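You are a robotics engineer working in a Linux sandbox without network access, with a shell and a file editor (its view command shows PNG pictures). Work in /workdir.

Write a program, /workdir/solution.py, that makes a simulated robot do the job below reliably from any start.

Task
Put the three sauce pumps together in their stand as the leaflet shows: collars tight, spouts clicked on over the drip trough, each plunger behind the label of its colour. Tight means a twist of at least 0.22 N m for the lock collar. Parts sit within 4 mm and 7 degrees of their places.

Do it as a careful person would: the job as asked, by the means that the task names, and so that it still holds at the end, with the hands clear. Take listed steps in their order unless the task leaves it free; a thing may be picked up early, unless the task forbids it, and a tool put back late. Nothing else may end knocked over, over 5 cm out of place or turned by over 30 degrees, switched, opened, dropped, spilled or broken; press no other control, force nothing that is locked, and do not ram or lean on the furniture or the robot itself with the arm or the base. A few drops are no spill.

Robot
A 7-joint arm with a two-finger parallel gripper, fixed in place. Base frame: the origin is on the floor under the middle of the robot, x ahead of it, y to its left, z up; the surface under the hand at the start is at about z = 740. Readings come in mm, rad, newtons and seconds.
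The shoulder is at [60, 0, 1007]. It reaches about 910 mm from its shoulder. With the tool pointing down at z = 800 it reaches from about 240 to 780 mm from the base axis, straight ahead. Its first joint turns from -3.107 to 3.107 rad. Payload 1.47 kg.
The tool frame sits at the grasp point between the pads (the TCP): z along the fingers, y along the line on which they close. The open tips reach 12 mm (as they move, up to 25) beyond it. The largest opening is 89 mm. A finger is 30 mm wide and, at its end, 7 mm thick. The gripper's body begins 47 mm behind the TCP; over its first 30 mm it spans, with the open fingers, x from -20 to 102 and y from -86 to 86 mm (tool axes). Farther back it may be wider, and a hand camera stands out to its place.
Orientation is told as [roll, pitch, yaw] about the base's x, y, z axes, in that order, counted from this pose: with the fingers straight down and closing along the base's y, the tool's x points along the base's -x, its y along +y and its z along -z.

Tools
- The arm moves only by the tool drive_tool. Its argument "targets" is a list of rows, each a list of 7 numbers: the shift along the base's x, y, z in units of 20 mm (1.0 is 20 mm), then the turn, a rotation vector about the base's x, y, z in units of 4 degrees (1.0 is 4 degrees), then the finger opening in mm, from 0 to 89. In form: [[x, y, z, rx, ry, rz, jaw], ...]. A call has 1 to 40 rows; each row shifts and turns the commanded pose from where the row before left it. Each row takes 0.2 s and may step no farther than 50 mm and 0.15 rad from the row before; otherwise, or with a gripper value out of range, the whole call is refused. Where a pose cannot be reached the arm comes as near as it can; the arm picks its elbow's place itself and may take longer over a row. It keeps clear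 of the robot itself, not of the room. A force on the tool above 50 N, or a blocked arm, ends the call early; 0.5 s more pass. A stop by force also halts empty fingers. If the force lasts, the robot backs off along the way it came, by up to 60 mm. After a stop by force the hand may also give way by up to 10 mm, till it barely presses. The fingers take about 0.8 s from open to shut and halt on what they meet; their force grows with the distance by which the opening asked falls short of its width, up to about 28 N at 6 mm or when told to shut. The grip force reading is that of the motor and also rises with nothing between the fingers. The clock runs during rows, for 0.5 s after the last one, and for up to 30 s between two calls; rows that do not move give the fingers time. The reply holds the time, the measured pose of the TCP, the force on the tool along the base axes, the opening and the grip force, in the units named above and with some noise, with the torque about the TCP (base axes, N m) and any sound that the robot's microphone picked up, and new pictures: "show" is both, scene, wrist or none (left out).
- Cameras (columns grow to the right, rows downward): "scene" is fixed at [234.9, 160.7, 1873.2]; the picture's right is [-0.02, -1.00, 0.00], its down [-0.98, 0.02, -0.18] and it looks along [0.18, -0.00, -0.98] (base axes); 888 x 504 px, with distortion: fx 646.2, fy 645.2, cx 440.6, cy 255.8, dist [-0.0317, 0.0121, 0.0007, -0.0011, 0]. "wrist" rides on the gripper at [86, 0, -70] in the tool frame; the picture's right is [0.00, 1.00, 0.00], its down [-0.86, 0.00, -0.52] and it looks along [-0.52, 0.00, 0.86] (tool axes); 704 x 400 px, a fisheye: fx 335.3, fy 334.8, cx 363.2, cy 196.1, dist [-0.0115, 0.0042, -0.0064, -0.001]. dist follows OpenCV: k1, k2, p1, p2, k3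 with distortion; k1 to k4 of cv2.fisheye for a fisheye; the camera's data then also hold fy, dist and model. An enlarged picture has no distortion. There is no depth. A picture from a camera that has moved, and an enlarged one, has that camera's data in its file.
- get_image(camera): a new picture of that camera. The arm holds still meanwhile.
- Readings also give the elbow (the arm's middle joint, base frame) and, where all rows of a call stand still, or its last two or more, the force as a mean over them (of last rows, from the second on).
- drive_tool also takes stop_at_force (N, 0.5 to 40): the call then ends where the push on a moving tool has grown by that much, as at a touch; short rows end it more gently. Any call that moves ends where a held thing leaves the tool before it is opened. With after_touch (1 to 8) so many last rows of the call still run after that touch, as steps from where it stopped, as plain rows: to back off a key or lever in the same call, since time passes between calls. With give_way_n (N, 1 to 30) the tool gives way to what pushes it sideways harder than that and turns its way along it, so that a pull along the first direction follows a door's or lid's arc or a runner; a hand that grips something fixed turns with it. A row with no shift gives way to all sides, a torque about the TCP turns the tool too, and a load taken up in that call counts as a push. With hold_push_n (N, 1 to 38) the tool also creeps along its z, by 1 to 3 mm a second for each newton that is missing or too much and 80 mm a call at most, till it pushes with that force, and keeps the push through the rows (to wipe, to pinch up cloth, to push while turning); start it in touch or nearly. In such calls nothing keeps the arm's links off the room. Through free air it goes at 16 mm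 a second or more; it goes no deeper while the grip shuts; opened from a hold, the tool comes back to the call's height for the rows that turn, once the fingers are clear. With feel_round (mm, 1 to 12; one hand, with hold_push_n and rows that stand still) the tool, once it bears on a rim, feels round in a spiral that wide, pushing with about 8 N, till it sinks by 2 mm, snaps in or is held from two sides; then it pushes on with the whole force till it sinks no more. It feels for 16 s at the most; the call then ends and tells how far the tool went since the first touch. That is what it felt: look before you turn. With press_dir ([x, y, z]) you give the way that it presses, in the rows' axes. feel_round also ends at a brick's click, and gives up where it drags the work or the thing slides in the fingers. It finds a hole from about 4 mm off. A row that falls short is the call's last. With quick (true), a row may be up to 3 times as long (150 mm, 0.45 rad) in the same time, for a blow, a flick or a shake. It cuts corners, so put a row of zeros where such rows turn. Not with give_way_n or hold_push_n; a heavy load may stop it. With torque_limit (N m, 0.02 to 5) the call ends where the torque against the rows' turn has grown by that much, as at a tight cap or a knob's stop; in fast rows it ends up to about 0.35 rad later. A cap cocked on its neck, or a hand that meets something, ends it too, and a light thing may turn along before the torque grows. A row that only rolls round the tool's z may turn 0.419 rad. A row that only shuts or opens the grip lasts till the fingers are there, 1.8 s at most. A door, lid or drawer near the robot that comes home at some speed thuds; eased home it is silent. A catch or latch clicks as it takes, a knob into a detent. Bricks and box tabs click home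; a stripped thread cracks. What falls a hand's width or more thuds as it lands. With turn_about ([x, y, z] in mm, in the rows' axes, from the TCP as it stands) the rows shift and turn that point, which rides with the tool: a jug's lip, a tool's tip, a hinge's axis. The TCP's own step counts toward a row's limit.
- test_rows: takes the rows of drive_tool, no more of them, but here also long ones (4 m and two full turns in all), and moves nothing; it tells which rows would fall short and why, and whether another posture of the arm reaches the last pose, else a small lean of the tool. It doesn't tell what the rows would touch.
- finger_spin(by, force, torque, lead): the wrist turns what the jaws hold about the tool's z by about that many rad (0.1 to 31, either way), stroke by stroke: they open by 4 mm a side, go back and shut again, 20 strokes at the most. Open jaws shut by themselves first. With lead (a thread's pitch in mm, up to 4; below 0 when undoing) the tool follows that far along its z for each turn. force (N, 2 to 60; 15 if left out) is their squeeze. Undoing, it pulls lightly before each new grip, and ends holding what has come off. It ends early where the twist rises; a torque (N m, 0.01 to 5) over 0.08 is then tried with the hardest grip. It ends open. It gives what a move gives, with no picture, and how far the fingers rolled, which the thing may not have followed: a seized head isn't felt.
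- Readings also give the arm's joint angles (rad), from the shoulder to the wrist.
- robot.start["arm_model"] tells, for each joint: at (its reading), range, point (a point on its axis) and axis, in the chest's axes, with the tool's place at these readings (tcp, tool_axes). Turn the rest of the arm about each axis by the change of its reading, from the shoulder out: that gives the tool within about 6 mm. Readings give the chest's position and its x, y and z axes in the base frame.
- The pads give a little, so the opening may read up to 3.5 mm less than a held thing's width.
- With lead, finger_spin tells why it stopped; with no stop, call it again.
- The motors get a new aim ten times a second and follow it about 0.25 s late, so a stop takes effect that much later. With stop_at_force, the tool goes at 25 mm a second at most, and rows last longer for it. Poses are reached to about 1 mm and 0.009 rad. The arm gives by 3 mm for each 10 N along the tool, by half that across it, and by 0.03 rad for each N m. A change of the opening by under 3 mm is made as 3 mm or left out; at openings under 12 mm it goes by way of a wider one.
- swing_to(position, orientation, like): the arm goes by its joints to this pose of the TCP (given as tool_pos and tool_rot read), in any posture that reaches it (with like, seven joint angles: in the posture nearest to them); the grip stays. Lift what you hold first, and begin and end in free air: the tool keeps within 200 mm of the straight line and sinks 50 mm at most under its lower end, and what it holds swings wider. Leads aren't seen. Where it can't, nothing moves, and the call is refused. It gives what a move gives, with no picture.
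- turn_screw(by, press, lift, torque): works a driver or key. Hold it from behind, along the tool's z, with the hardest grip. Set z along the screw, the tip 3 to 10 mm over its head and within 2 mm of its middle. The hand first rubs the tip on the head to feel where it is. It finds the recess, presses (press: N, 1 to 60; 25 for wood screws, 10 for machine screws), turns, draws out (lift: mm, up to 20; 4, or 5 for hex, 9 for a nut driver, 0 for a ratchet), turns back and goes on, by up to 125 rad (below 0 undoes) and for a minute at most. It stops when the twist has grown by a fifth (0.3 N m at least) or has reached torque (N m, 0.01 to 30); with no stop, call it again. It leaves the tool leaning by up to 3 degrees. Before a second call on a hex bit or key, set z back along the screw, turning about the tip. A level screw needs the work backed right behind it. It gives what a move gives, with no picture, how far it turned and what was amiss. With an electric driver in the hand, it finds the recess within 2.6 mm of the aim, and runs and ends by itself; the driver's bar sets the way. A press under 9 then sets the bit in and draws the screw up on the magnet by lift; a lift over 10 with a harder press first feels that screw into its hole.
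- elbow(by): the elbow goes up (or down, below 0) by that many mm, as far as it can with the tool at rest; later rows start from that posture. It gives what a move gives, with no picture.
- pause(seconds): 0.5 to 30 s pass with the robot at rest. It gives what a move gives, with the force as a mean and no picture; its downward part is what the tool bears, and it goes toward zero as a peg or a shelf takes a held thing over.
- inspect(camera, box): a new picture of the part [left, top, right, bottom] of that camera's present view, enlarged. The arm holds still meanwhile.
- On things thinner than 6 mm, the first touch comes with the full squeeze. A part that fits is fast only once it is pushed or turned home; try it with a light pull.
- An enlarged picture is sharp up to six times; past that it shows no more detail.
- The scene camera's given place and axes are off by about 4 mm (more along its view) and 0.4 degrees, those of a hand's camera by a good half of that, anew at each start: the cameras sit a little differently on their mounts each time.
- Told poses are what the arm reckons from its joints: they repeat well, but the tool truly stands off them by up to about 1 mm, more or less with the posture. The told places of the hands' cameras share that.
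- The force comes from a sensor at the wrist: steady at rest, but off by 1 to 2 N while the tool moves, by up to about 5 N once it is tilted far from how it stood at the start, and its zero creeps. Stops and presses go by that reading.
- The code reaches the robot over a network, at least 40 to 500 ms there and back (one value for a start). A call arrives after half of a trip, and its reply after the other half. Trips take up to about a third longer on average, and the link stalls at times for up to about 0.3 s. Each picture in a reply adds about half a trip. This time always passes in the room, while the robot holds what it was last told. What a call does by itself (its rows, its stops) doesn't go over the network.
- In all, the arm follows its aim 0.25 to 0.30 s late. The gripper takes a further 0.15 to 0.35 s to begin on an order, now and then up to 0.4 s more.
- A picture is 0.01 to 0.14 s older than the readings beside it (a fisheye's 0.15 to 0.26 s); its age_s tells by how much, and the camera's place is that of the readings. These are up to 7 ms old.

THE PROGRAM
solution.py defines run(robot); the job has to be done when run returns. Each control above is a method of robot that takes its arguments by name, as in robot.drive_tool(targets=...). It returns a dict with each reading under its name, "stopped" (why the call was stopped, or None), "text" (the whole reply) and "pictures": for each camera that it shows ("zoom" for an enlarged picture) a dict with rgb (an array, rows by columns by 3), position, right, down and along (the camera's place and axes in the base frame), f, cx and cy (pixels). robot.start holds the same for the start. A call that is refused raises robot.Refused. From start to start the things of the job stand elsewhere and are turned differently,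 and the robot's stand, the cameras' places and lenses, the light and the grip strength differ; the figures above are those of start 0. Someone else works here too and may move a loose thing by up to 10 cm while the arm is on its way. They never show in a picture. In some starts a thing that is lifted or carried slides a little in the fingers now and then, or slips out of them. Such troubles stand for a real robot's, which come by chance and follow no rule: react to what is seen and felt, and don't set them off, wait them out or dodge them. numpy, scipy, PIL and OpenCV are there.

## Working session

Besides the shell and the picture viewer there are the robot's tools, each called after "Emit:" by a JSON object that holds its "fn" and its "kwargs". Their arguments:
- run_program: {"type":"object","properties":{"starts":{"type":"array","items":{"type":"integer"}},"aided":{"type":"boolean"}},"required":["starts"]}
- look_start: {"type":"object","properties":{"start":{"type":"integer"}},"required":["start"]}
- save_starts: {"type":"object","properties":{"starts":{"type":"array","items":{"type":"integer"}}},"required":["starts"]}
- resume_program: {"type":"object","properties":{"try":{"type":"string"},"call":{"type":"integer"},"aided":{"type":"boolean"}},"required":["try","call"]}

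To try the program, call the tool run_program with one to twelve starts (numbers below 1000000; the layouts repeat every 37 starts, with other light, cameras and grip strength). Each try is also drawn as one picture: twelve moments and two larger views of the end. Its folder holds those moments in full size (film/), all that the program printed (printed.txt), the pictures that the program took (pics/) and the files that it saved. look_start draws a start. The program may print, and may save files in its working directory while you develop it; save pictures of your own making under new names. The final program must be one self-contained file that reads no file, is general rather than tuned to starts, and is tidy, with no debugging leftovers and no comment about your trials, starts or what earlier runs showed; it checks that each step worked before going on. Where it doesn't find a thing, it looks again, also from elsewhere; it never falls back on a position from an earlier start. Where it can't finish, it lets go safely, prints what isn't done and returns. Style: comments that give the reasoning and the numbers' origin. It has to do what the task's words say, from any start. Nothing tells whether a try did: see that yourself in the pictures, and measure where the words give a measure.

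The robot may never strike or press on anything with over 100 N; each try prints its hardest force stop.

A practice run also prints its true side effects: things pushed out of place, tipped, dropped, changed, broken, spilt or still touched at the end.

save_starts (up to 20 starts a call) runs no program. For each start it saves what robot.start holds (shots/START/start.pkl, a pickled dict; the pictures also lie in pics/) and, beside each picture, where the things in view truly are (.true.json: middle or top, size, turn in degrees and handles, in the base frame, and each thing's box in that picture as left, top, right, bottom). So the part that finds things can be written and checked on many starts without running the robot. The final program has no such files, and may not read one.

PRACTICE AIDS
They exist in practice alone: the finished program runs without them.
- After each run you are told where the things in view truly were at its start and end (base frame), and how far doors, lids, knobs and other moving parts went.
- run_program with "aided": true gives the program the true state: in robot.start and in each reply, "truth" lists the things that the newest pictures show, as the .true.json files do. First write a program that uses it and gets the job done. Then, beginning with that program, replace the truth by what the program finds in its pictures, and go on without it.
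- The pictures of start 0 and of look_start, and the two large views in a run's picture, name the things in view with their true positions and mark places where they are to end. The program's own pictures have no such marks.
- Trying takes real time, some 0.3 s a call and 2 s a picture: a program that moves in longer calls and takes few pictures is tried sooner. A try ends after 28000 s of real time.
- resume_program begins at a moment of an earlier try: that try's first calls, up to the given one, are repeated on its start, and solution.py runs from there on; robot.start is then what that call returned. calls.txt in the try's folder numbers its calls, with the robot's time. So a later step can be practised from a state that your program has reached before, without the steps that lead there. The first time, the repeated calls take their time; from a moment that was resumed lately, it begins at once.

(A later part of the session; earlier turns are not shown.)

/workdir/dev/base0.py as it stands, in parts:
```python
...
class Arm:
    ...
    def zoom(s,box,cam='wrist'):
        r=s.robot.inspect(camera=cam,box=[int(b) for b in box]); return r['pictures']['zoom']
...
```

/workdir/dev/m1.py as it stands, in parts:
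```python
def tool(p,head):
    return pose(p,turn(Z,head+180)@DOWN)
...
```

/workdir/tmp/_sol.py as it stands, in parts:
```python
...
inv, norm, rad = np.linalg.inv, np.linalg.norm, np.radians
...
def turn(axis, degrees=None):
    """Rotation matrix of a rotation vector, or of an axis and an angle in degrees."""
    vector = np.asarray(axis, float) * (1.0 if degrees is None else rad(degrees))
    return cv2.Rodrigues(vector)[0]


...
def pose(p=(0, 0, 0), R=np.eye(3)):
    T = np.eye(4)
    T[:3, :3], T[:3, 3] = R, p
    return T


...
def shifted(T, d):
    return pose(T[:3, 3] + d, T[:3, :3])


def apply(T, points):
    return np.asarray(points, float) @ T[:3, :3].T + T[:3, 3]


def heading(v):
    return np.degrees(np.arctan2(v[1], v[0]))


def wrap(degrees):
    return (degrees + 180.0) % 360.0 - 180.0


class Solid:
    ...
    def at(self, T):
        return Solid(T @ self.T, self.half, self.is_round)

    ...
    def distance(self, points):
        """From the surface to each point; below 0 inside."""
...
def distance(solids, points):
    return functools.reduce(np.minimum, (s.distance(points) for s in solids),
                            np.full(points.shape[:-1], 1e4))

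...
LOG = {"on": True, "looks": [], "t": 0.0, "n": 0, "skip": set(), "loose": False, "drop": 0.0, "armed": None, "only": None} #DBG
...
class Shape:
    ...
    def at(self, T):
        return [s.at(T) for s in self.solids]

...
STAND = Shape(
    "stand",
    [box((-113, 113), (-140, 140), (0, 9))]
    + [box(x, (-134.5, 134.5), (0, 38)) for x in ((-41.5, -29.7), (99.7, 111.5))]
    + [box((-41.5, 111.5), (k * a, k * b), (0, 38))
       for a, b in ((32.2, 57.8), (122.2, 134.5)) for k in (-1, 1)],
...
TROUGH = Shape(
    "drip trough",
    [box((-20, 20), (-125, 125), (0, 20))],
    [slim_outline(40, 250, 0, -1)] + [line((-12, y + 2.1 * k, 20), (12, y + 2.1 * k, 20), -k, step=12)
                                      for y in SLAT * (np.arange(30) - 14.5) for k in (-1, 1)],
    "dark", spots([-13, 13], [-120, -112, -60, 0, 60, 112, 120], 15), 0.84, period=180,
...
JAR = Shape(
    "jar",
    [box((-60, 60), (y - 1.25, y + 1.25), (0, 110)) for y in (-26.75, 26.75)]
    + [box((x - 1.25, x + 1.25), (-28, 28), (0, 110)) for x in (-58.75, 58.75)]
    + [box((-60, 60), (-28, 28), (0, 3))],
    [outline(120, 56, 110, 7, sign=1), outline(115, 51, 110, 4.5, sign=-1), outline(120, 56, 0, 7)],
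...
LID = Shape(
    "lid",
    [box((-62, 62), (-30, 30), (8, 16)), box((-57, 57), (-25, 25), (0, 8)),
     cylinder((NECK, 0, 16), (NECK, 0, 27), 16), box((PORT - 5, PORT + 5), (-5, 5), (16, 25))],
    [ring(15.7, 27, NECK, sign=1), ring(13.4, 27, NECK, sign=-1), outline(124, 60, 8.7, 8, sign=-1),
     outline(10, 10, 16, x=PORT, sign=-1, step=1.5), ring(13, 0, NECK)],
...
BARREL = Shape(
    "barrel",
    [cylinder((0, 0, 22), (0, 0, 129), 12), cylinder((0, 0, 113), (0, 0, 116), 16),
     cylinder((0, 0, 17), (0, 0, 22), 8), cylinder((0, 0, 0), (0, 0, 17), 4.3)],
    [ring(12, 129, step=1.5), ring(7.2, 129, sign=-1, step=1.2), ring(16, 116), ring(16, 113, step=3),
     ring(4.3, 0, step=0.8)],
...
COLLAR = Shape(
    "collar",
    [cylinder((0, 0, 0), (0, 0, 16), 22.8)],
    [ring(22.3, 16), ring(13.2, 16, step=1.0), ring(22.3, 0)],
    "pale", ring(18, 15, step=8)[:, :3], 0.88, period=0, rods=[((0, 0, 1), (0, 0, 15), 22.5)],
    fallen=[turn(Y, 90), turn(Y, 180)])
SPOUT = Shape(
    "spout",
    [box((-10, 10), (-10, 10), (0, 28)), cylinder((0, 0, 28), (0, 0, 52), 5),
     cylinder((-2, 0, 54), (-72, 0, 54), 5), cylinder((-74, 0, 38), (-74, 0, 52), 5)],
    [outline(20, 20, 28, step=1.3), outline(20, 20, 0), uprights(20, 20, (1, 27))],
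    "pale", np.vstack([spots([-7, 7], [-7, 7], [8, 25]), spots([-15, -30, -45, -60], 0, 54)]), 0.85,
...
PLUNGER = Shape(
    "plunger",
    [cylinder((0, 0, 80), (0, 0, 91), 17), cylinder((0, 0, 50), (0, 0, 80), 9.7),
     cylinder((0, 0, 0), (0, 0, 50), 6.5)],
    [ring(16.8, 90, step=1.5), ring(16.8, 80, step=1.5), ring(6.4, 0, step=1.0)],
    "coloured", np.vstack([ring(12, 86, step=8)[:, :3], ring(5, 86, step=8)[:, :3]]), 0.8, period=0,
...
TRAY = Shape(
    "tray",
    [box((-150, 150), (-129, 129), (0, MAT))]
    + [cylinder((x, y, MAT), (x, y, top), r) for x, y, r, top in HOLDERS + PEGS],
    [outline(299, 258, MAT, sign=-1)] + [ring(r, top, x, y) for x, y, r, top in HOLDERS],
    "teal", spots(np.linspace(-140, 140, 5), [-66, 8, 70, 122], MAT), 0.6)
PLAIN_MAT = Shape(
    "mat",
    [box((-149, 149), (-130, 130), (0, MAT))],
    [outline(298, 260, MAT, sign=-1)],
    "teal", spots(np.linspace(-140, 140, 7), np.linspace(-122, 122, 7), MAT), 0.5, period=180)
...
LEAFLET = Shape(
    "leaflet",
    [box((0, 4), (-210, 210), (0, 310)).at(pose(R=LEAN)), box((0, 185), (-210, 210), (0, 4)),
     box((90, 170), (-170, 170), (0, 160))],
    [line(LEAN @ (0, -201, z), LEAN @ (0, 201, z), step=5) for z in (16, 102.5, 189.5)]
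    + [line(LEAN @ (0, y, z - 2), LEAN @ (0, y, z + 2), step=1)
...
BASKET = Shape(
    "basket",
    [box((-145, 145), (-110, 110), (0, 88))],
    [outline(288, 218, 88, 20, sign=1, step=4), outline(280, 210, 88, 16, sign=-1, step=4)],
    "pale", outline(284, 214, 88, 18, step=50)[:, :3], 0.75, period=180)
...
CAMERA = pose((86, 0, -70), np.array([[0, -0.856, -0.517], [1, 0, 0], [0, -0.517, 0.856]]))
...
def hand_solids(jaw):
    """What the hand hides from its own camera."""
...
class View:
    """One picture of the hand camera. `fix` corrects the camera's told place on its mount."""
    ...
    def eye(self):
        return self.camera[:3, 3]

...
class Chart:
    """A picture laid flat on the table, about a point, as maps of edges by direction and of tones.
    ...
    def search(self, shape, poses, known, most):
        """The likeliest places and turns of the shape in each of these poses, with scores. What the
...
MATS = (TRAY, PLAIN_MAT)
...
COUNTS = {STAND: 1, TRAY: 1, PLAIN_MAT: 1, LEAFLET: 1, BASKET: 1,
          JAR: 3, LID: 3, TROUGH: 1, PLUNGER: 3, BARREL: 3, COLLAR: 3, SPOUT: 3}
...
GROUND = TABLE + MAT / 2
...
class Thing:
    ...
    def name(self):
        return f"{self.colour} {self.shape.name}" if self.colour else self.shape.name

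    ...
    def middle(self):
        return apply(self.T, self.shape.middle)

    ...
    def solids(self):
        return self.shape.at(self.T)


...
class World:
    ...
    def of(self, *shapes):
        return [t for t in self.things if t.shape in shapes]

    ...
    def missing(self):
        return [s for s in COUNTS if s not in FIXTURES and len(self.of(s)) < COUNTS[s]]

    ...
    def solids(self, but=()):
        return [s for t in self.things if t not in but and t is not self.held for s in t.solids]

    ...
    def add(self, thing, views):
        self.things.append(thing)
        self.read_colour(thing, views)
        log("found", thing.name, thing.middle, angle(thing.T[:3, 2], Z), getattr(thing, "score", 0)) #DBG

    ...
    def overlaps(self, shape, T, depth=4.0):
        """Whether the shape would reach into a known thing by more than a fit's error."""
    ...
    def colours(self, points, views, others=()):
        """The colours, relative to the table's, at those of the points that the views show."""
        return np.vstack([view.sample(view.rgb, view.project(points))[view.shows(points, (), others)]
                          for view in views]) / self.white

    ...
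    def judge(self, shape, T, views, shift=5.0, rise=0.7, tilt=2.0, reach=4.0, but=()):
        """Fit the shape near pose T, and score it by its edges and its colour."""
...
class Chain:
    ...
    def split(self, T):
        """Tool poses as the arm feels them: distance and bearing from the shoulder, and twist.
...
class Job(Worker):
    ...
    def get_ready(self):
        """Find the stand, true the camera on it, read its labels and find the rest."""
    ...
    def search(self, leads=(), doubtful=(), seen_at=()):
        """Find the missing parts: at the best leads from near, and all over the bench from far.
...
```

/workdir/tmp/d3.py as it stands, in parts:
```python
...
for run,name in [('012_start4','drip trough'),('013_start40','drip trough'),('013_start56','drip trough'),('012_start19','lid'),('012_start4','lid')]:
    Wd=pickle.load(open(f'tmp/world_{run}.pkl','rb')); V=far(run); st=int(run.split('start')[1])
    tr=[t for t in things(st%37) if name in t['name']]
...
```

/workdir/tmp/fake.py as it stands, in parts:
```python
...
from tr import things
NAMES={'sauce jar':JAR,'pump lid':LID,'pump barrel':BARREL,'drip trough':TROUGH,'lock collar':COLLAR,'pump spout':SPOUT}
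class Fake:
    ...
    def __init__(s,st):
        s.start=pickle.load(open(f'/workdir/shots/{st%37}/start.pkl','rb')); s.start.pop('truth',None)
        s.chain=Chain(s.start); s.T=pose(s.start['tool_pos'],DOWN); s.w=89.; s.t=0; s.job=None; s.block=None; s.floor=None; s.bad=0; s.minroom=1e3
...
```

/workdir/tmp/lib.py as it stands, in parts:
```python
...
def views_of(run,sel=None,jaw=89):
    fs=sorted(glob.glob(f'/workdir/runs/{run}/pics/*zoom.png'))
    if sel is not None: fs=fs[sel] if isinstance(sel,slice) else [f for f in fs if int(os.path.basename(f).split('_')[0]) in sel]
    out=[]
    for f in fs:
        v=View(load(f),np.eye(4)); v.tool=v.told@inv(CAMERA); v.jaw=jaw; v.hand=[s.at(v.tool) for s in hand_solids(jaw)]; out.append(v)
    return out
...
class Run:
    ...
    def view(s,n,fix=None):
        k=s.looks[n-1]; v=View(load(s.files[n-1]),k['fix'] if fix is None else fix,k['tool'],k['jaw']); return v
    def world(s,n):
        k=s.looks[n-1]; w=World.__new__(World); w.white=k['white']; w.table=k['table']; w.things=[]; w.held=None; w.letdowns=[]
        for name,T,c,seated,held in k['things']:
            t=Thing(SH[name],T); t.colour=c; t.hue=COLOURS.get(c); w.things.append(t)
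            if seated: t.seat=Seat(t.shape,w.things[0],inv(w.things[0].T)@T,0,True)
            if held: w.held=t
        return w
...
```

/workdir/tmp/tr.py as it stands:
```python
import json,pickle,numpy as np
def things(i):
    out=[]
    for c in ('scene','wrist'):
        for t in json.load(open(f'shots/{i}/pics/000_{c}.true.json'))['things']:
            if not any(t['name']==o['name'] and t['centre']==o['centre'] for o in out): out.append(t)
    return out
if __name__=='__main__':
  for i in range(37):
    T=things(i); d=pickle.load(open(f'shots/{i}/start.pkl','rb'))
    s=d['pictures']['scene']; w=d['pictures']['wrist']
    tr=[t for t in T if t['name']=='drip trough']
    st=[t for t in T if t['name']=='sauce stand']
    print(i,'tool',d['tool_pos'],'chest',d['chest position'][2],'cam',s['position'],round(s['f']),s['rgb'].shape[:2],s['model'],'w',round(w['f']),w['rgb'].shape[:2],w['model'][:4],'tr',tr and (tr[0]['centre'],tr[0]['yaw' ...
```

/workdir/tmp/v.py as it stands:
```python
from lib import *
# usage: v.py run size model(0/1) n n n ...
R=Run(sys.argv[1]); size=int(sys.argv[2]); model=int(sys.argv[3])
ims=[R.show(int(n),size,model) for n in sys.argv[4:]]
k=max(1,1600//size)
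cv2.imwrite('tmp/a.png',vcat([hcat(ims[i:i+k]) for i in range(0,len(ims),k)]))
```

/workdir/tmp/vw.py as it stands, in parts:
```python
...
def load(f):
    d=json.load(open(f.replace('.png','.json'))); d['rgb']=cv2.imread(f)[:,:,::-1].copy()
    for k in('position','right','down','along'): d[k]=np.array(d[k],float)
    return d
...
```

View /workdir/tmp/a.png

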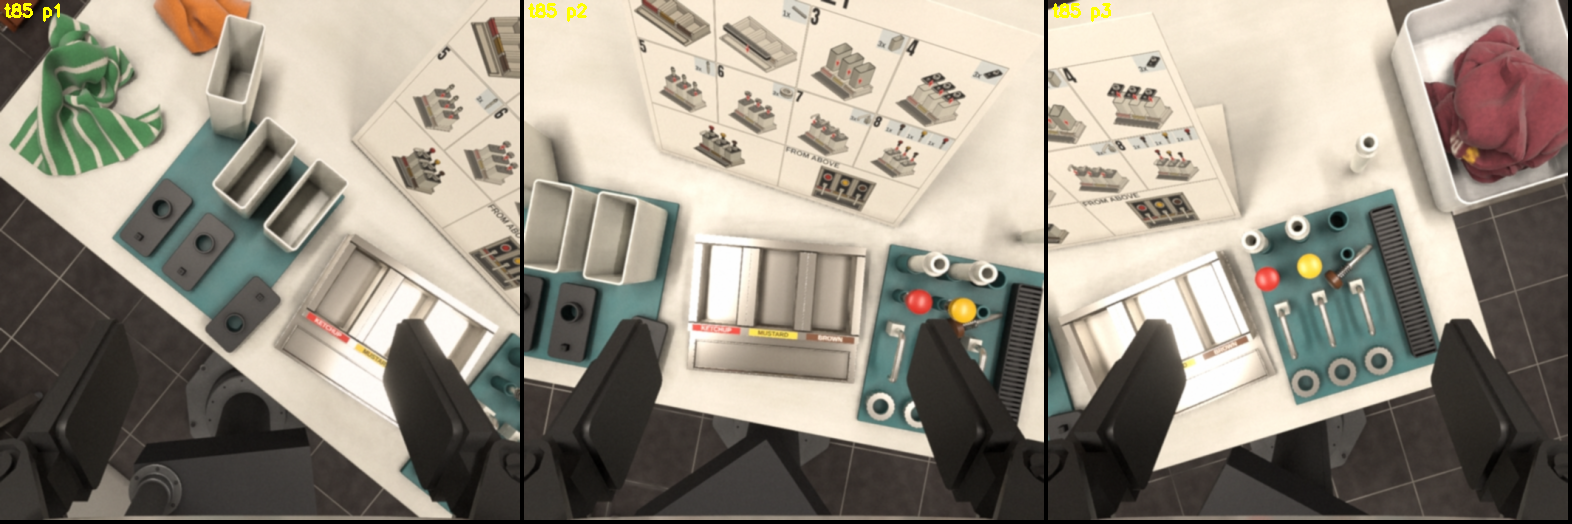

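```bash
cd /workdir; cat > tmp/x.py <<'EOF'
from d2 import *
S.LOG['on']=2; S.LOG['all']=True
R=Run('014_start85'); fix=R.looks[6]['fix']
V=[R.view(n) for n in (1,2,3)]
for v in V: v.camera=v.told@fix
W=R.world(7); W.things=[t for t in W.things if t.shape in (STAND,TRAY,PLAIN_MAT,LEAFLET,BASKET,JAR,LID)]
C=[Chart(v,W.white,v.eye,440) for v in V]
print(W.white,V[0].focal,C[0].cell)
known=[s for s in W.solids(W.of(*MATS)) if s.top>GROUND+15]
for c in C:
    for sc,T in c.search(TROUGH,[shifted(TROUGH.rests[0],GROUND*Z)],known,5): print(round(sc,2),T[:3,3],heading(T[:3,0]),W.overlaps(TROUGH,T,9))
T=pose((574,105,748),turn(Z,135)); s=W.judge(TROUGH,T,V); print(s.score,s.T[:3,3],W.overlaps(TROUGH,s.T),distance(W.solids(),s.skin).min())
print(W.colours(apply(T,TROUGH.paint),V).round(2)[:12])
EOF
python3 tmp/x.py
```

```text
[236.94 224.28 205.02] [450.1 450.1] 1.2482625287639944
0.44 [ 84.05 305.32 744.  ] 45.55892929239957 False
0.44 [-95.95 485.32 744.  ] 45.55892929239957 False
0.44 [-65.95 305.32 744.  ] 136.6767844621041 False
0.43 [-23.45 257.82 744.  ] 107.51907572553486 False
0.41 [174.05 215.32 744.  ] 45.55892929239957 False
0.46 [576.42 100.62 744.  ] 136.6767844621041 True
0.45 [176.42 210.62 744.  ] 45.55892929239957 False
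0.4 [551.42  78.12 744.  ] 134.85443535003137 True
0.4 [263.92 123.12 744.  ] 43.736573350137625 False
0.39 [176.42  63.12 744.  ] 134.85443535003137 False
0.68 [572.07 107.19 744.  ] 134.85443535003137 False
0.45 [539.57  69.69 744.  ] 140.32149634662798 True
0.43 [277.07 -47.81 744.  ] 134.85443535003137 False
0.42 [484.57  19.69 744.  ] 138.4991472345552 True
0.42 [309.57 -80.31 744.  ] 136.6767844621041 False
1.0578109882539448 [573.71 104.13 746.94] True -9.99174276844803
[[0.11 0.11 0.11]
 [0.13 0.12 0.12]
 [0.39 0.39 0.41]
 [0.16 0.16 0.17]
 [0.27 0.28 0.29]
 [0.2  0.2  0.2 ]
 [0.22 0.21 0.22]
 [0.38 0.39 0.4 ]
 [0.2  0.2  0.21]
 [0.14 0.13 0.14]
 [0.2  0.2  0.2 ]
 [0.46 0.47 0.49]]
```

```bash
cd /workdir; cat > tmp/d2.py <<'EOF'
from lib import *
import time
from tr import things
NAMES={'sauce stand':STAND,'sauce jar':JAR,'pump lid':LID,'pump barrel':BARREL,'drip trough':TROUGH,'lock collar':COLLAR,'pump spout':SPOUT}
def check(W,start):
    out=[]; errs=[]
    for t in things(start%37):
        sh=NAMES.get(t['name'],PLUNGER if 'plunger' in t['name'] else None)
        if sh is None: continue
        c=[x for x in W.of(sh) if sh is not PLUNGER or x.name==t['name']]
        if not c: out.append(t['name']+' MISSING'); continue
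        x=min(c,key=lambda x:norm(x.middle-t['centre'])); d=x.middle-t['centre']; errs.append(d)
        dy=wrap(heading(x.T[:3,0])-t['yaw']-90) if sh.period==360 else 0
        if norm(d[:2])>5 or abs(d[2])>5 or abs(dy)>3: out.append(f"{x.name} {d.round()} {dy:.0f}")
    return out
def job_for(st):
    d=pickle.load(open(f'/workdir/shots/{st%37}/start.pkl','rb'))
    class R:
        start=d
        class Refused(Exception): pass
    return Job(R)
def replay(run):
    st=int(run.split('start')[1]); j=job_for(st)
    fs=sorted(glob.glob(f'/workdir/runs/{run}/pics/*zoom.png'),key=lambda f:int(os.path.basename(f).split('_')[0]))
    V=[]
    for f in fs[:11]:
        v=View(load(f),np.eye(4)); v.tool=v.told@inv(CAMERA); v.jaw=89; v.hand=[s.at(v.tool) for s in hand_solids(89)]; V.append(v)
    far=list(itertools.takewhile(lambda v:v.tool[2,3]>1180,V)); near=V[len(far):len(far)+3]
    j.look_over=lambda first:far; j.go=lambda *a,**k:None; j.look=lambda *a:near.pop(0)
    j.search=lambda leads:setattr(j,'leads',leads)
    j.get_ready(); return j,far
if __name__=='__main__':
  S.LOG["on"]=2 if len(sys.argv)==2 else False
  S.LOG["all"]=len(sys.argv)==2
  for run in sys.argv[1:]:
    t=time.time(); j,V=replay(run); W=j.world
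    sc={}
    for x in W.things: sc[x.shape.name]=min(sc.get(x.shape.name,9),round(float(x.score),2))
    L=[l for l in sorted(j.leads,key=lambda l:-l.worth) if l.shape in W.missing()]
    ranks=[]
    for k,l in enumerate(L):
        if l.shape in W.missing() and not W.overlaps(l.shape,l.T): W.add(l,V); ranks.append((l.name,k))
    print(run,"%.0fs"%(time.time()-t),len(V),ranks,{k.name:len(W.of(k)) for k in COUNTS if len(W.of(k))!=COUNTS[k]},check(W,int(run.split('start')[1])),[(x.name[:4],x.middle[:2].round().astype(int).tolist()) for x in W.of(LEAFLET,BASKET,PLAIN_MAT)],list(sc.values()),flush=True)
    pickle.dump([(t.shape.name,t.T,t.colour) for t in W.things],open(f'tmp/world_{run}.pkl','wb'))
EOF
python3 tmp/d2.py 014_start85 | grep -E "leaflet|^01" | cut -c1-200; for s in 76 79 80 86 90 93 96 101 107; do grep -E "found (leaflet|basket|mat|tray)" runs/014_start$s/log.txt | cut -d' ' -f4- | tr '\n' ';'; echo; done
```

```text
[0 p0]    lead leaflet [482.5, 607.9, 875.0] 0.1 38.0 1.06 19.48 False True
[0 p0]    lead leaflet [420.6, 686.3, 875.4] 0.08 38.04 0.84 13.57 False True
[0 p0]    lead leaflet [543.7, 529.0, 875.1] 0.07 37.94 0.81 13.13 False True
[0 p0]    lead leaflet [478.0, 603.1, 874.9] 0.21 36.19 0.64 8.92 False True
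[0 p0]    lead leaflet [554.1, -40.7, 875.2] 0.63 135.15 1.22 7.61 False True
[0 p0]    lead leaflet [602.3, 447.7, 875.3] 0.1 36.9 0.48 4.38 False True
[0 p0] found leaflet [554.1, -40.7, 875.2] 0.63 1.22
[0 p0]    lead leaflet [483.6, 609.8, 874.3] 0.29 37.96 0.95 16.76 False True
[0 p0]    lead leaflet [422.3, 688.1, 875.2] 0.17 37.87 0.84 13.61 False True
[0 p0]    lead leaflet [545.0, 530.0, 875.1] 0.03 37.85 0.82 13.26 False True
[0 p0]    lead leaflet [627.4, 32.8, 875.2] 0.51 135.72 0.75 5.95 False True
[0 p0]    lead leaflet [553.5, -41.7, 875.3] 0.62 134.32 1.0 5.93 False True
[0 p0]    lead leaflet [604.5, 447.8, 875.3] 0.15 36.83 0.48 4.18 False True
[0 p0] found leaflet [483.6, 609.8, 874.3] 0.29 0.95
014_start85 27s 3 [('brown plunger', 0)] {} ['jar [  13. -135.    1.] 0', 'lid [-0.  1.  5.] -0', 'yellow plunger [-0.  2.  7.] 0'] [('mat', [69, 612]), ('leaf', [484, 610]), ('bask', [876, 126])] [1.
leaflet [511.6, 655.3, 875.2] 0.37 1.1;tray [501.3, 247.6, 770.7] 0.55 1.06;leaflet [510.9, 655.2, 875.0] 0.25 1.1;basket [873.3, 194.3, 785.2] 0.31 1.13;mat [75.0, 696.6, 744.6] 0.34 1.78;
leaflet [507.0, 535.2, 875.1] 0.41 1.09;tray [541.4, 136.9, 771.2] 0.36 1.22;mat [98.2, 563.1, 745.1] 0.17 0.53;leaflet [506.0, 537.8, 874.8] 0.16 1.14;basket [912.2, 86.3, 785.3] 0.27 1.11;
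leaflet [547.6, 527.0, 875.0] 0.16 1.09;tray [574.8, 103.2, 770.9] 0.28 0.88;leaflet [548.8, 525.3, 875.1] 0.1 1.1;basket [946.1, 53.2, 784.6] 0.35 1.1;mat [135.1, 522.1, 744.9] 0.03 0.81;
leaflet [723.2, 149.2, 875.5] 0.21 1.09;tray [431.4, -184.5, 771.6] 0.17 1.0;mat [425.8, 431.9, 744.4] 0.03 0.62;leaflet [722.1, 149.0, 875.8] 0.08 1.08;basket [656.7, -484.1, 785.0] 0.32 1.09;
leaflet [566.2, 593.0, 875.3] 0.12 1.12;tray [574.8, 175.0, 770.8] 0.39 1.1;mat [140.0, 611.5, 744.3] 0.21 0.67;leaflet [566.3, 596.7, 874.9] 0.17 1.13;basket [946.6, 124.8, 784.6] 0.28 1.15;
leaflet [545.0, 547.5, 874.2] 0.39 0.92;tray [539.2, 138.5, 771.1] 0.3 1.04;leaflet [546.4, 548.2, 875.2] 0.36 0.97;basket [909.5, 88.4, 785.1] 0.07 1.1;mat [101.7, 557.5, 744.6] 0.05 1.37;
leaflet [506.8, 573.6, 875.9] 0.59 0.99;tray [539.0, 140.3, 770.7] 0.25 1.05;mat [94.6, 555.5, 744.2] 0.11 0.65;leaflet [506.6, 568.7, 874.8] 0.07 1.08;basket [910.0, 89.8, 784.8] 0.14 1.17;
leaflet [609.3, 547.9, 875.7] 0.33 1.1;tray [608.5, 138.1, 771.1] 0.21 1.03;mat [177.4, 582.0, 744.8] 0.25 0.57;leaflet [610.7, 544.6, 875.3] 0.15 1.12;
leaflet [551.9, 599.4, 876.3] 0.57 1.14;tray [572.7, 173.3, 770.5] 0.18 1.03;leaflet [550.2, 602.9, 874.6] 0.29 1.15;basket [944.8, 122.5, 784.2] 0.26 1.08;mat [154.1, 607.5, 744.5] 0.29 1.57;
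```

```bash
cd /workdir; cut -c1-170 runs/014_start90/log.txt | grep -v "found" | sed -n '3,75p'
```

```text
[31 p7] lead barrel [778.5, 332.7, 753.6] 0.97 16.85
[72 p10] examined [778.5, 332.7, 753.6] missing ['jar'] 76.52
[72 p10] lead jar [329.3, 477.8, 794.3] 0.81 10.12
[112 p13] examined [329.3, 477.8, 794.3] missing [] 115.02
[112 p13] plan drip trough [648.3, 102.8, 758.4] final [315.7, 333.4, 748.7] 0.28 cost 4.97 w 40 54.0 lean 1 0 twist 33 -89
[147 p14] refined drip trough 0.74 [644.8, 105.6, 757.3] [-3.5, 2.8, -1.1] 0.12
[152 p15] refined drip trough 0.76 [644.7, 105.6, 757.3] [-0.0, 0.0, 0.1] 0.1
[162 p15] gripped [-0.3, -0.1, 0.8] 40.0 [-0.2, 0.2, 0.5]
[170 p16] load drip trough 0.9 0.9 [-1.5, -1.2, 0.2] [-0.0, 0.3, -0.1]
[170 p16] base stand 1.23 [0.1, -0.2, 0.9] -0.07
[179 p16]   arm [339.0, 312.0, 778.2] 40.0 [-0.6, 0.3, 1.1] stopped in row 7: the force on the tool changed by as much as was aske []
[179 p16] lowered [0.2, 0.4, 0.8] [-0.6, 0.3, 1.1]
[182 p17] sits? drip trough 0.71 [-0.2, -0.1, -0.8] 0.09 -0.14
[182 p17] plan jar [266.2, 605.0, 802.3] final [462.4, 364.9, 748.3] 0.0 cost 0.99 w 56 70.0 lean 0 0 twist -8 7
[188 p18] refined jar 1.21 [265.0, 604.0, 802.2] [-1.3, -1.0, -0.1] 0.2
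[192 p19] refined jar 1.24 [265.8, 603.8, 802.4] [0.8, -0.2, 0.2] 0.18
[201 p19] gripped [0.2, -0.5, -0.1] 55.9 [-0.1, -0.1, 1.1]
[208 p20] load jar 1.16 1.16 [0.1, -0.8, -1.0] [0.0, -0.7, -0.1]
[208 p20] base stand 1.21 [-0.4, -0.2, 1.0] -0.03
[217 p20]   arm [462.3, 364.2, 852.8] 55.9 [-0.6, -0.1, 1.1] stopped in row 8: the force on the tool changed by as much as was aske []
[217 p20] lowered [-0.1, 0.3, -0.1] [-0.6, -0.1, 1.1]
[221 p21] sits? jar 0.99 [0.2, 0.5, -0.9] 0.15 -0.57
[221 p21] plan jar [191.2, 667.4, 803.2] REST [604.6, 86.0, 749.2] 0.39 cost 1.52 w 56 70.0 lean 15 15 twist -34 36
[228 p22] refined jar 1.05 [190.6, 665.9, 802.9] [-0.6, -1.5, -0.3] 0.05
[232 p23] refined jar 1.07 [191.3, 666.1, 802.8] [0.7, 0.2, -0.0] 0.1
[241 p23] gripped [0.2, -0.2, 0.9] 55.9 [-0.2, -0.2, 0.7]
[251 p24] load jar 1.15 1.15 [-0.2, -0.8, 0.9] [0.0, 0.4, -0.0]
[261 p24]   arm [600.6, 81.9, 857.3] 55.9 [-0.2, -0.7, 0.5] stopped in row 8: the force on the tool changed by as much as was aske []
[261 p24] lowered [0.0, 0.7, -1.6] [-0.2, -0.7, 0.5]
[265 p25] plan jar [605.2, 86.3, 802.6] REST [604.6, 86.0, 749.2] 0.39 cost 1.14 w 56 70.0 lean 0 0 twist 36 36
[270 p26] refined jar 1.18 [604.0, 86.9, 802.9] [-1.1, 0.6, 0.2] 0.06
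[274 p27] refined jar 1.19 [604.2, 86.5, 802.7] [0.2, -0.3, -0.1] 0.03
[283 p27] gripped [0.4, 0.3, -0.2] 55.9 [0.1, -0.4, 0.9]
[286 p28] load jar 1.14 1.14 [-0.0, -0.8, -0.1] [0.0, 0.2, 0.0]
[295 p28]   arm [604.6, 85.4, 853.1] 55.9 [-0.5, 0.0, 0.2] stopped in row 7: the force on the tool changed by as much as was aske []
[295 p28] lowered [0.0, 0.3, -1.7] [-0.5, 0.0, 0.2]
[298 p29] plan jar [603.8, 85.7, 802.4] REST [604.6, 86.0, 749.2] 0.39 cost 1.14 w 56 70.0 lean 0 0 twist 36 36
[303 p30] refined jar 1.24 [603.3, 86.2, 802.3] [-0.6, 0.5, -0.1] 0.09
[308 p31] refined jar 1.18 [603.7, 86.0, 802.4] [0.5, -0.2, 0.1] 0.01
[317 p31] gripped [0.3, -0.1, 0.5] 55.9 [0.1, -0.2, 0.7]
[320 p32] load jar 1.14 1.14 [-0.3, -0.8, 0.0] [-0.0, 0.0, 0.1]
[329 p32]   arm [605.6, 85.7, 853.5] 55.9 [-0.4, -0.4, 0.9] stopped in row 7: the force on the tool changed by as much as was aske []
[329 p32] lowered [0.8, 0.3, -1.4] [-0.4, -0.4, 0.9]
[332 p33] plan jar [604.8, 86.2, 802.6] REST [604.6, 86.0, 749.2] 0.39 cost 1.14 w 56 70.0 lean 0 0 twist 36 36
[337 p34] refined jar 1.25 [604.8, 85.9, 802.9] [-0.0, -0.4, 0.3] 0.08
[341 p35] refined jar 1.18 [604.9, 85.9, 802.8] [0.1, 0.1, -0.1] 0.01
[350 p35] gripped [-0.6, -0.4, 0.0] 55.9 [-0.4, -0.2, 0.9]
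[354 p36] load jar 1.14 1.14 [0.5, -0.7, 0.1] [-0.0, -0.5, -0.1]
[363 p36]   arm [604.9, 85.2, 853.6] 55.9 [-0.6, -0.1, 0.4] stopped in row 7: the force on the tool changed by as much as was aske []
[363 p36] lowered [0.9, 0.5, -1.3] [-0.6, -0.1, 0.4]
[366 p37] plan jar [604.4, 85.7, 802.6] REST [604.6, 86.0, 749.2] 0.39 cost 1.14 w 56 70.0 lean 0 0 twist 36 36
[371 p38] refined jar 1.25 [604.4, 85.8, 802.8] [0.1, 0.1, 0.2] 0.06
[376 p39] refined jar 1.19 [604.2, 85.7, 802.8] [-0.2, -0.1, -0.1] 0.02
[384 p39] gripped [-0.6, 0.4, -0.2] 55.9 [-0.7, 0.1, 0.5]
[388 p40] load jar 1.14 1.14 [0.8, -0.4, -0.1] [-0.1, -0.5, 0.0]
[397 p40]   arm [604.4, 85.0, 853.1] 55.9 [-0.7, -0.3, 0.5] stopped in row 8: the force on the tool changed by as much as was aske []
[397 p40] lowered [0.7, 0.3, -1.6] [-0.7, -0.3, 0.5]
[400 p41] plan jar [604.3, 85.6, 802.8] REST [604.6, 86.0, 749.2] 0.39 cost 1.14 w 56 70.0 lean 0 0 twist 36 36
[405 p42] refined jar 1.24 [604.2, 85.8, 802.5] [-0.1, 0.3, -0.3] 0.16
[410 p43] refined jar 1.18 [604.3, 86.0, 802.7] [0.1, 0.1, 0.1] 0.06
[418 p43] gripped [0.3, -0.1, -0.6] 55.9 [-0.2, -0.2, 0.8]
[422 p44] load jar 1.15 1.15 [0.1, -0.9, -0.8] [-0.1, -0.5, -0.1]
[428 p44]   arm [605.7, 85.5, 852.7] 55.9 [-0.2, 0.0, 1.0] stopped in row 7: the force on the tool changed by as much as was aske []
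[428 p44] lowered [1.2, 0.6, -1.3] [-0.2, 0.0, 1.0]
[431 p45] plan jar [604.8, 86.2, 802.6] REST [604.6, 86.0, 749.2] 0.39 cost 1.14 w 56 70.0 lean 0 0 twist 36 36
[436 p46] refined jar 1.24 [604.8, 86.0, 802.7] [-0.0, -0.2, 0.1] 0.08
[441 p47] refined jar 1.19 [604.6, 86.0, 802.7] [-0.1, 0.0, -0.1] 0.01
[449 p47] gripped [-0.6, 0.5, 0.2] 55.9 [0.0, -0.2, 0.6]
[453 p48] load jar 1.14 1.14 [-0.1, -0.5, 0.0] [-0.0, -0.2, 0.1]
[462 p48]   arm [604.8, 85.5, 853.6] 55.9 [-0.2, -0.2, 0.4] stopped in row 7: the force on the tool changed by as much as was aske []
[462 p48] lowered [0.4, 0.1, -1.3] [-0.2, -0.2, 0.4]
[465 p49] plan jar [604.5, 85.9, 802.4] REST [604.6, 86.0, 749.2] 0.39 cost 1.14 w 56 70.0 lean 0 0 twist 36 36
[470 p50] refined jar 1.25 [604.7, 85.9, 803.1] [0.2, 0.1, 0.7] 0.1
```

```bash
cd /workdir; grep found runs/014_start90/log.txt | grep -E "jar|barrel" | cut -c1-100;  python3 tmp/v.py 014_start90 520 1 1 11 12 13 22 24
```

```text
[31 p7] found jar [266.4, 605.1, 802.3] 0.13 1.14
[31 p7] found jar [191.3, 667.5, 802.5] 0.2 1.1
[31 p7] found barrel [591.1, 333.2, 812.4] 0.07 0.89
[31 p7] found barrel [782.0, 256.7, 804.2] 0.32 0.8
[72 p10] found barrel [777.4, 332.9, 753.6] 87.23 0.94
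[112 p13] found jar [347.0, 462.9, 804.9] 135.92 0.73
```

View /workdir/tmp/a.png

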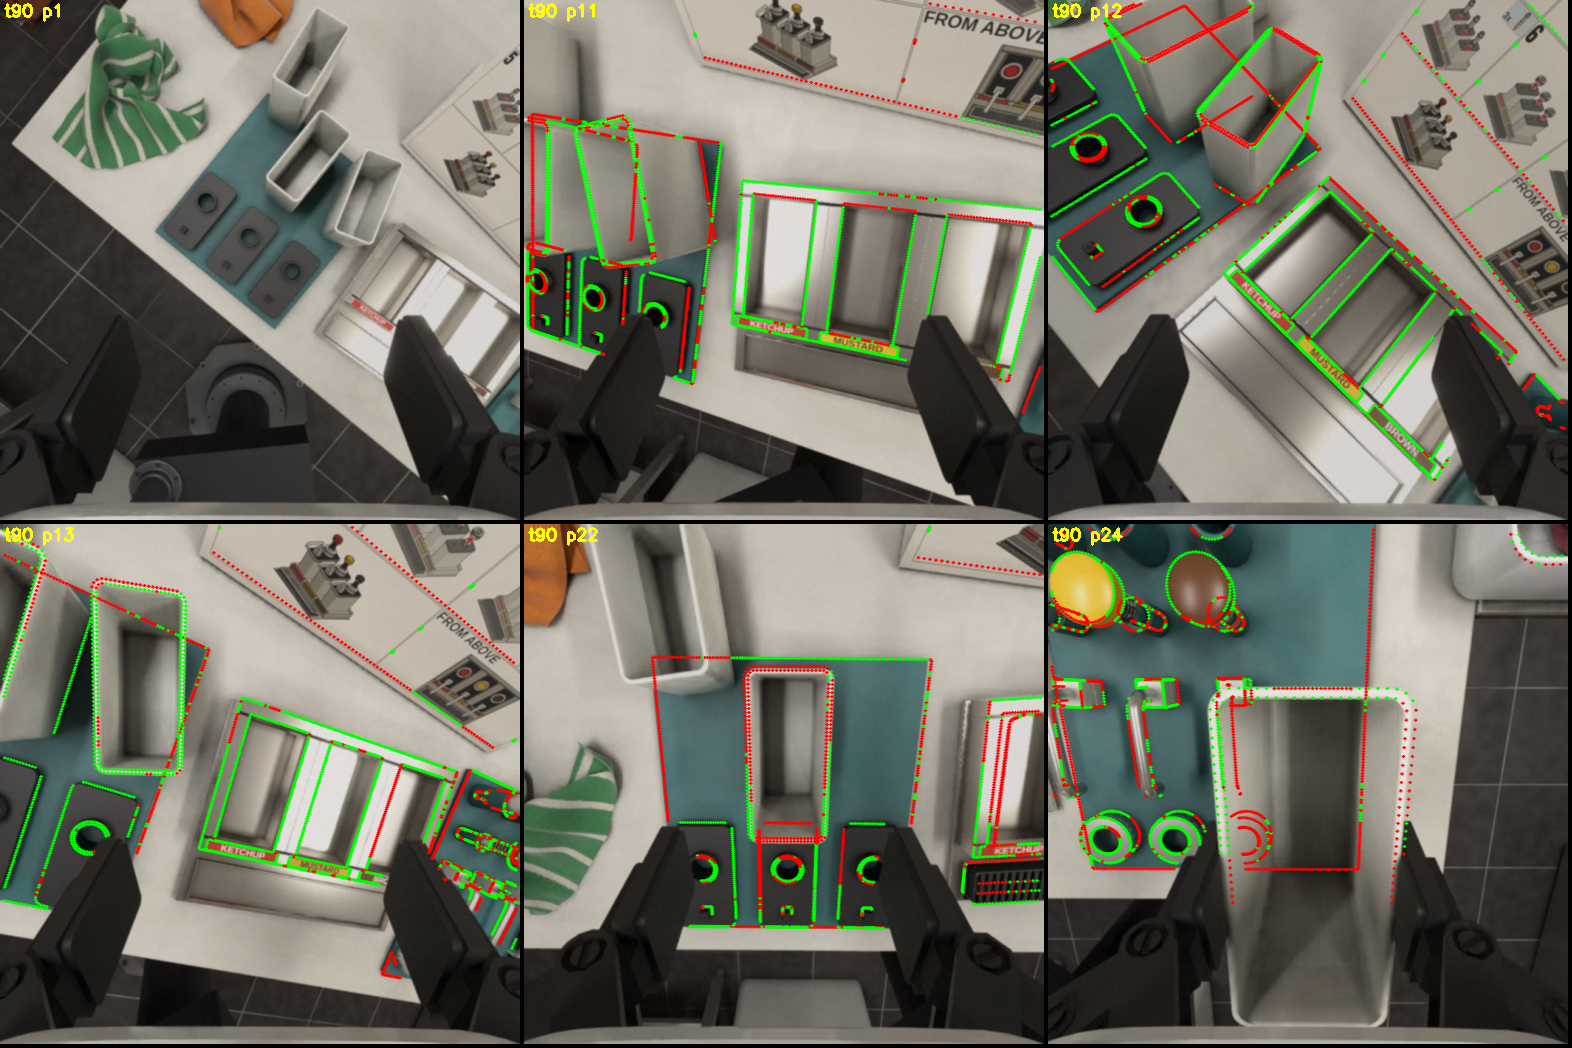

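```bash
cd /workdir; cut -c1-150 runs/014_start96/log.txt | grep -vE "^\[[0-9]+ p[0-7]\] found" | sed -n '3,62p'
```

```text
[35 p7] lead jar [137.5, 755.2, 800.9] 0.99 10.92
[80 p10] found jar [134.3, 752.9, 799.4] 6.02 1.12
[80 p10] examined [137.5, 755.2, 800.9] missing [] 36.89
[80 p10] plan drip trough [608.1, 71.4, 757.2] final [265.3, 310.1, 748.3] 0.1 cost 4.5 w 40 54.0 lean 15 15 twist 37 70
[90 p11] refined drip trough 0.74 [608.6, 70.5, 757.5] [0.5, -1.0, 0.4] 0.25
[96 p12] refined drip trough 0.8 [607.8, 70.0, 757.3] [-0.8, -0.4, -0.2] 0.08
[102 p12]   arm [614.4, 76.6, 793.5] 54.0 [-0.9, 0.4, 1.0] stopped in row 10: the force on the tool changed by as much as was ask []
[105 p12] TROUBLE the fingers stopped 15 mm short of the drip trough
[118 p15] gone? drip trough [607.8, 70.0, 757.3] 0.06
[118 p15] sits? drip trough 0.0 [0.0, 0.0, 0.0] 0.1 0.0
[118 p15] found drip trough [621.6, 113.9, 757.1] 179.69 1.07
[118 p15] examined [607.8, 70.0, 757.3] missing [] 48.02
[118 p15] plan brown plunger [604.3, 171.4, 794.8] REST [109.1, 691.6, 754.9] 82.58 cost 7.34 w 34 48.0 lean 30 53 twist -61 -46
[134 p16] refined brown plunger 1.02 [603.6, 172.0, 794.0] [-0.7, 0.6, -0.8] 0.31
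[140 p17] refined brown plunger 0.96 [604.2, 171.5, 794.1] [0.6, -0.6, 0.0] 0.23
[150 p17] gripped [0.6, 0.4, -0.3] 33.3 [-0.6, 0.7, -0.4]
[154 p17]   arm [613.4, 162.7, 941.7] 24.0 [-0.6, 0.5, -0.8] stopped in row 4: the held thing left the tool; the commanded pose is  []
[154 p17] TROUBLE the brown plunger slipped out of the fingers
[165 p20] found brown plunger [557.2, 180.5, 757.1] 80.49 0.72
[165 p20] examined [604.7, 170.9, 883.5] missing [] 66.56
[165 p20] plan spout [541.6, 109.2, 775.0] REST [489.2, 71.4, 748.8] 0.25 cost 1.65 w 10 24.0 lean 4 0 twist 32 -57
[185 p21] refined spout 1.01 [541.2, 109.6, 777.3] [-0.4, 0.3, 2.4] 0.07
[189 p22] refined spout 1.04 [541.0, 109.3, 777.0] [-0.2, -0.3, -0.3] 0.16
[200 p22] gripped [-0.5, 0.2, -0.0] 9.9 [-0.5, 0.1, 0.0]
[208 p23] load spout 1.06 1.06 [-1.7, -0.9, 0.1] [-3.8, 0.5, -0.5]
[218 p23]   arm [471.1, 85.9, 819.0] 9.9 [-0.6, 0.3, 0.7] stopped in row 7: the force on the tool changed by as much as was aske []
[218 p23] lowered [-0.1, -0.3, -1.7] [-0.6, 0.3, 0.7]
[240 p27] gone? collar [432.0, 87.9, 755.0] 0.94
[240 p27] gone? spout [466.0, 92.6, 777.3] 0.39
[240 p27] found collar [431.8, 87.6, 751.6] 1.21 0.95
[240 p27] found spout [456.6, 101.7, 760.3] 26.97 0.74
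[240 p27] examined [466.0, 92.6, 777.3] missing [] 161.09
[240 p27] plan yellow plunger [559.3, 214.5, 795.7] REST [559.6, 216.0, 749.4] 0.25 cost 0.98 w 34 48.0 lean 0 0 twist 7 -8
[275 p28] refined yellow plunger 1.14 [560.1, 216.1, 795.2] [0.8, 1.5, -0.5] 0.11
[280 p29] refined yellow plunger 1.18 [560.6, 216.3, 795.2] [0.5, 0.3, -0.0] 0.04
[291 p29] gripped [0.1, 0.0, 0.7] 33.6 [-0.7, 0.0, 0.8]
[296 p30] load yellow plunger 1.08 1.08 [-0.6, -1.8, 1.1] [-1.5, 0.2, -0.0]
[296 p30] base tray 1.33 [1.6, -0.4, -1.0] 0.07
[308 p30]   arm [563.2, 214.4, 849.7] 33.6 [-0.1, 0.3, 0.9] stopped in row 7: the force on the tool changed by as much as was aske []
[308 p30] lowered [0.9, 0.7, 0.1] [-0.1, 0.3, 0.9]
[311 p31] plan brown plunger [557.5, 179.2, 759.5] REST [46.5, 626.6, 754.7] 82.42 cost 10.54 w 13 20.0 lean 8 17 twist -65 135
[319 p32] refined brown plunger 0.51 [557.3, 178.3, 761.1] [-0.1, -0.9, 1.7] 82.27
[325 p33] refined brown plunger 0.41 [557.3, 178.3, 761.1] [0.0, 0.0, 0.0] 82.27
[325 p33] TROUBLE the brown plunger is not as it was seen before
[339 p36] gone? yellow plunger [559.7, 215.3, 795.7] 1.02
[339 p36] gone? brown plunger [557.0, 180.5, 760.7] 0.68
[339 p36] found yellow plunger [559.5, 214.8, 798.7] 0.71 1.08
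[339 p36] examined [557.3, 178.3, 761.1] missing ['plunger'] 187.87
[339 p36] lead plunger [510.9, 240.8, 776.9] 0.54 4.16
[366 p39] gone? red plunger [516.2, 259.8, 794.9] 1.03
[366 p39] found red plunger [516.7, 260.4, 796.6] 1.03 1.05
[366 p39] found brown plunger [557.1, 178.7, 754.8] 81.35 0.87
[366 p39] examined [510.9, 240.8, 776.9] missing [] 203.75
[366 p39] plan yellow plunger [559.2, 215.7, 795.7] REST [561.1, 215.7, 749.2] 0.0 cost 0.98 w 34 48.0 lean 0 0 twist -8 7
[390 p40] refined yellow plunger 1.11 [560.0, 215.6, 795.3] [0.8, -0.1, -0.4] 0.18
[395 p41] refined yellow plunger 1.17 [560.6, 215.6, 795.2] [0.5, 0.0, -0.1] 0.11
[407 p41] gripped [-0.2, 0.6, 0.4] 33.6 [-0.6, 0.1, 0.4]
[412 p42] load yellow plunger 1.09 1.09 [-0.5, -1.7, 0.9] [-1.4, -0.5, 0.0]
[412 p42] base tray 1.38 [-0.2, -0.0, -0.6] 0.05
[423 p42]   arm [562.7, 214.4, 849.5] 33.6 [-0.9, 0.4, 0.8] stopped in row 7: the force on the tool changed by as much as was aske []
```

```bash
cd /workdir; python3 tmp/v.py 014_start96 520 0 11 12 13 14 15 27
```

```text
(no output)
```

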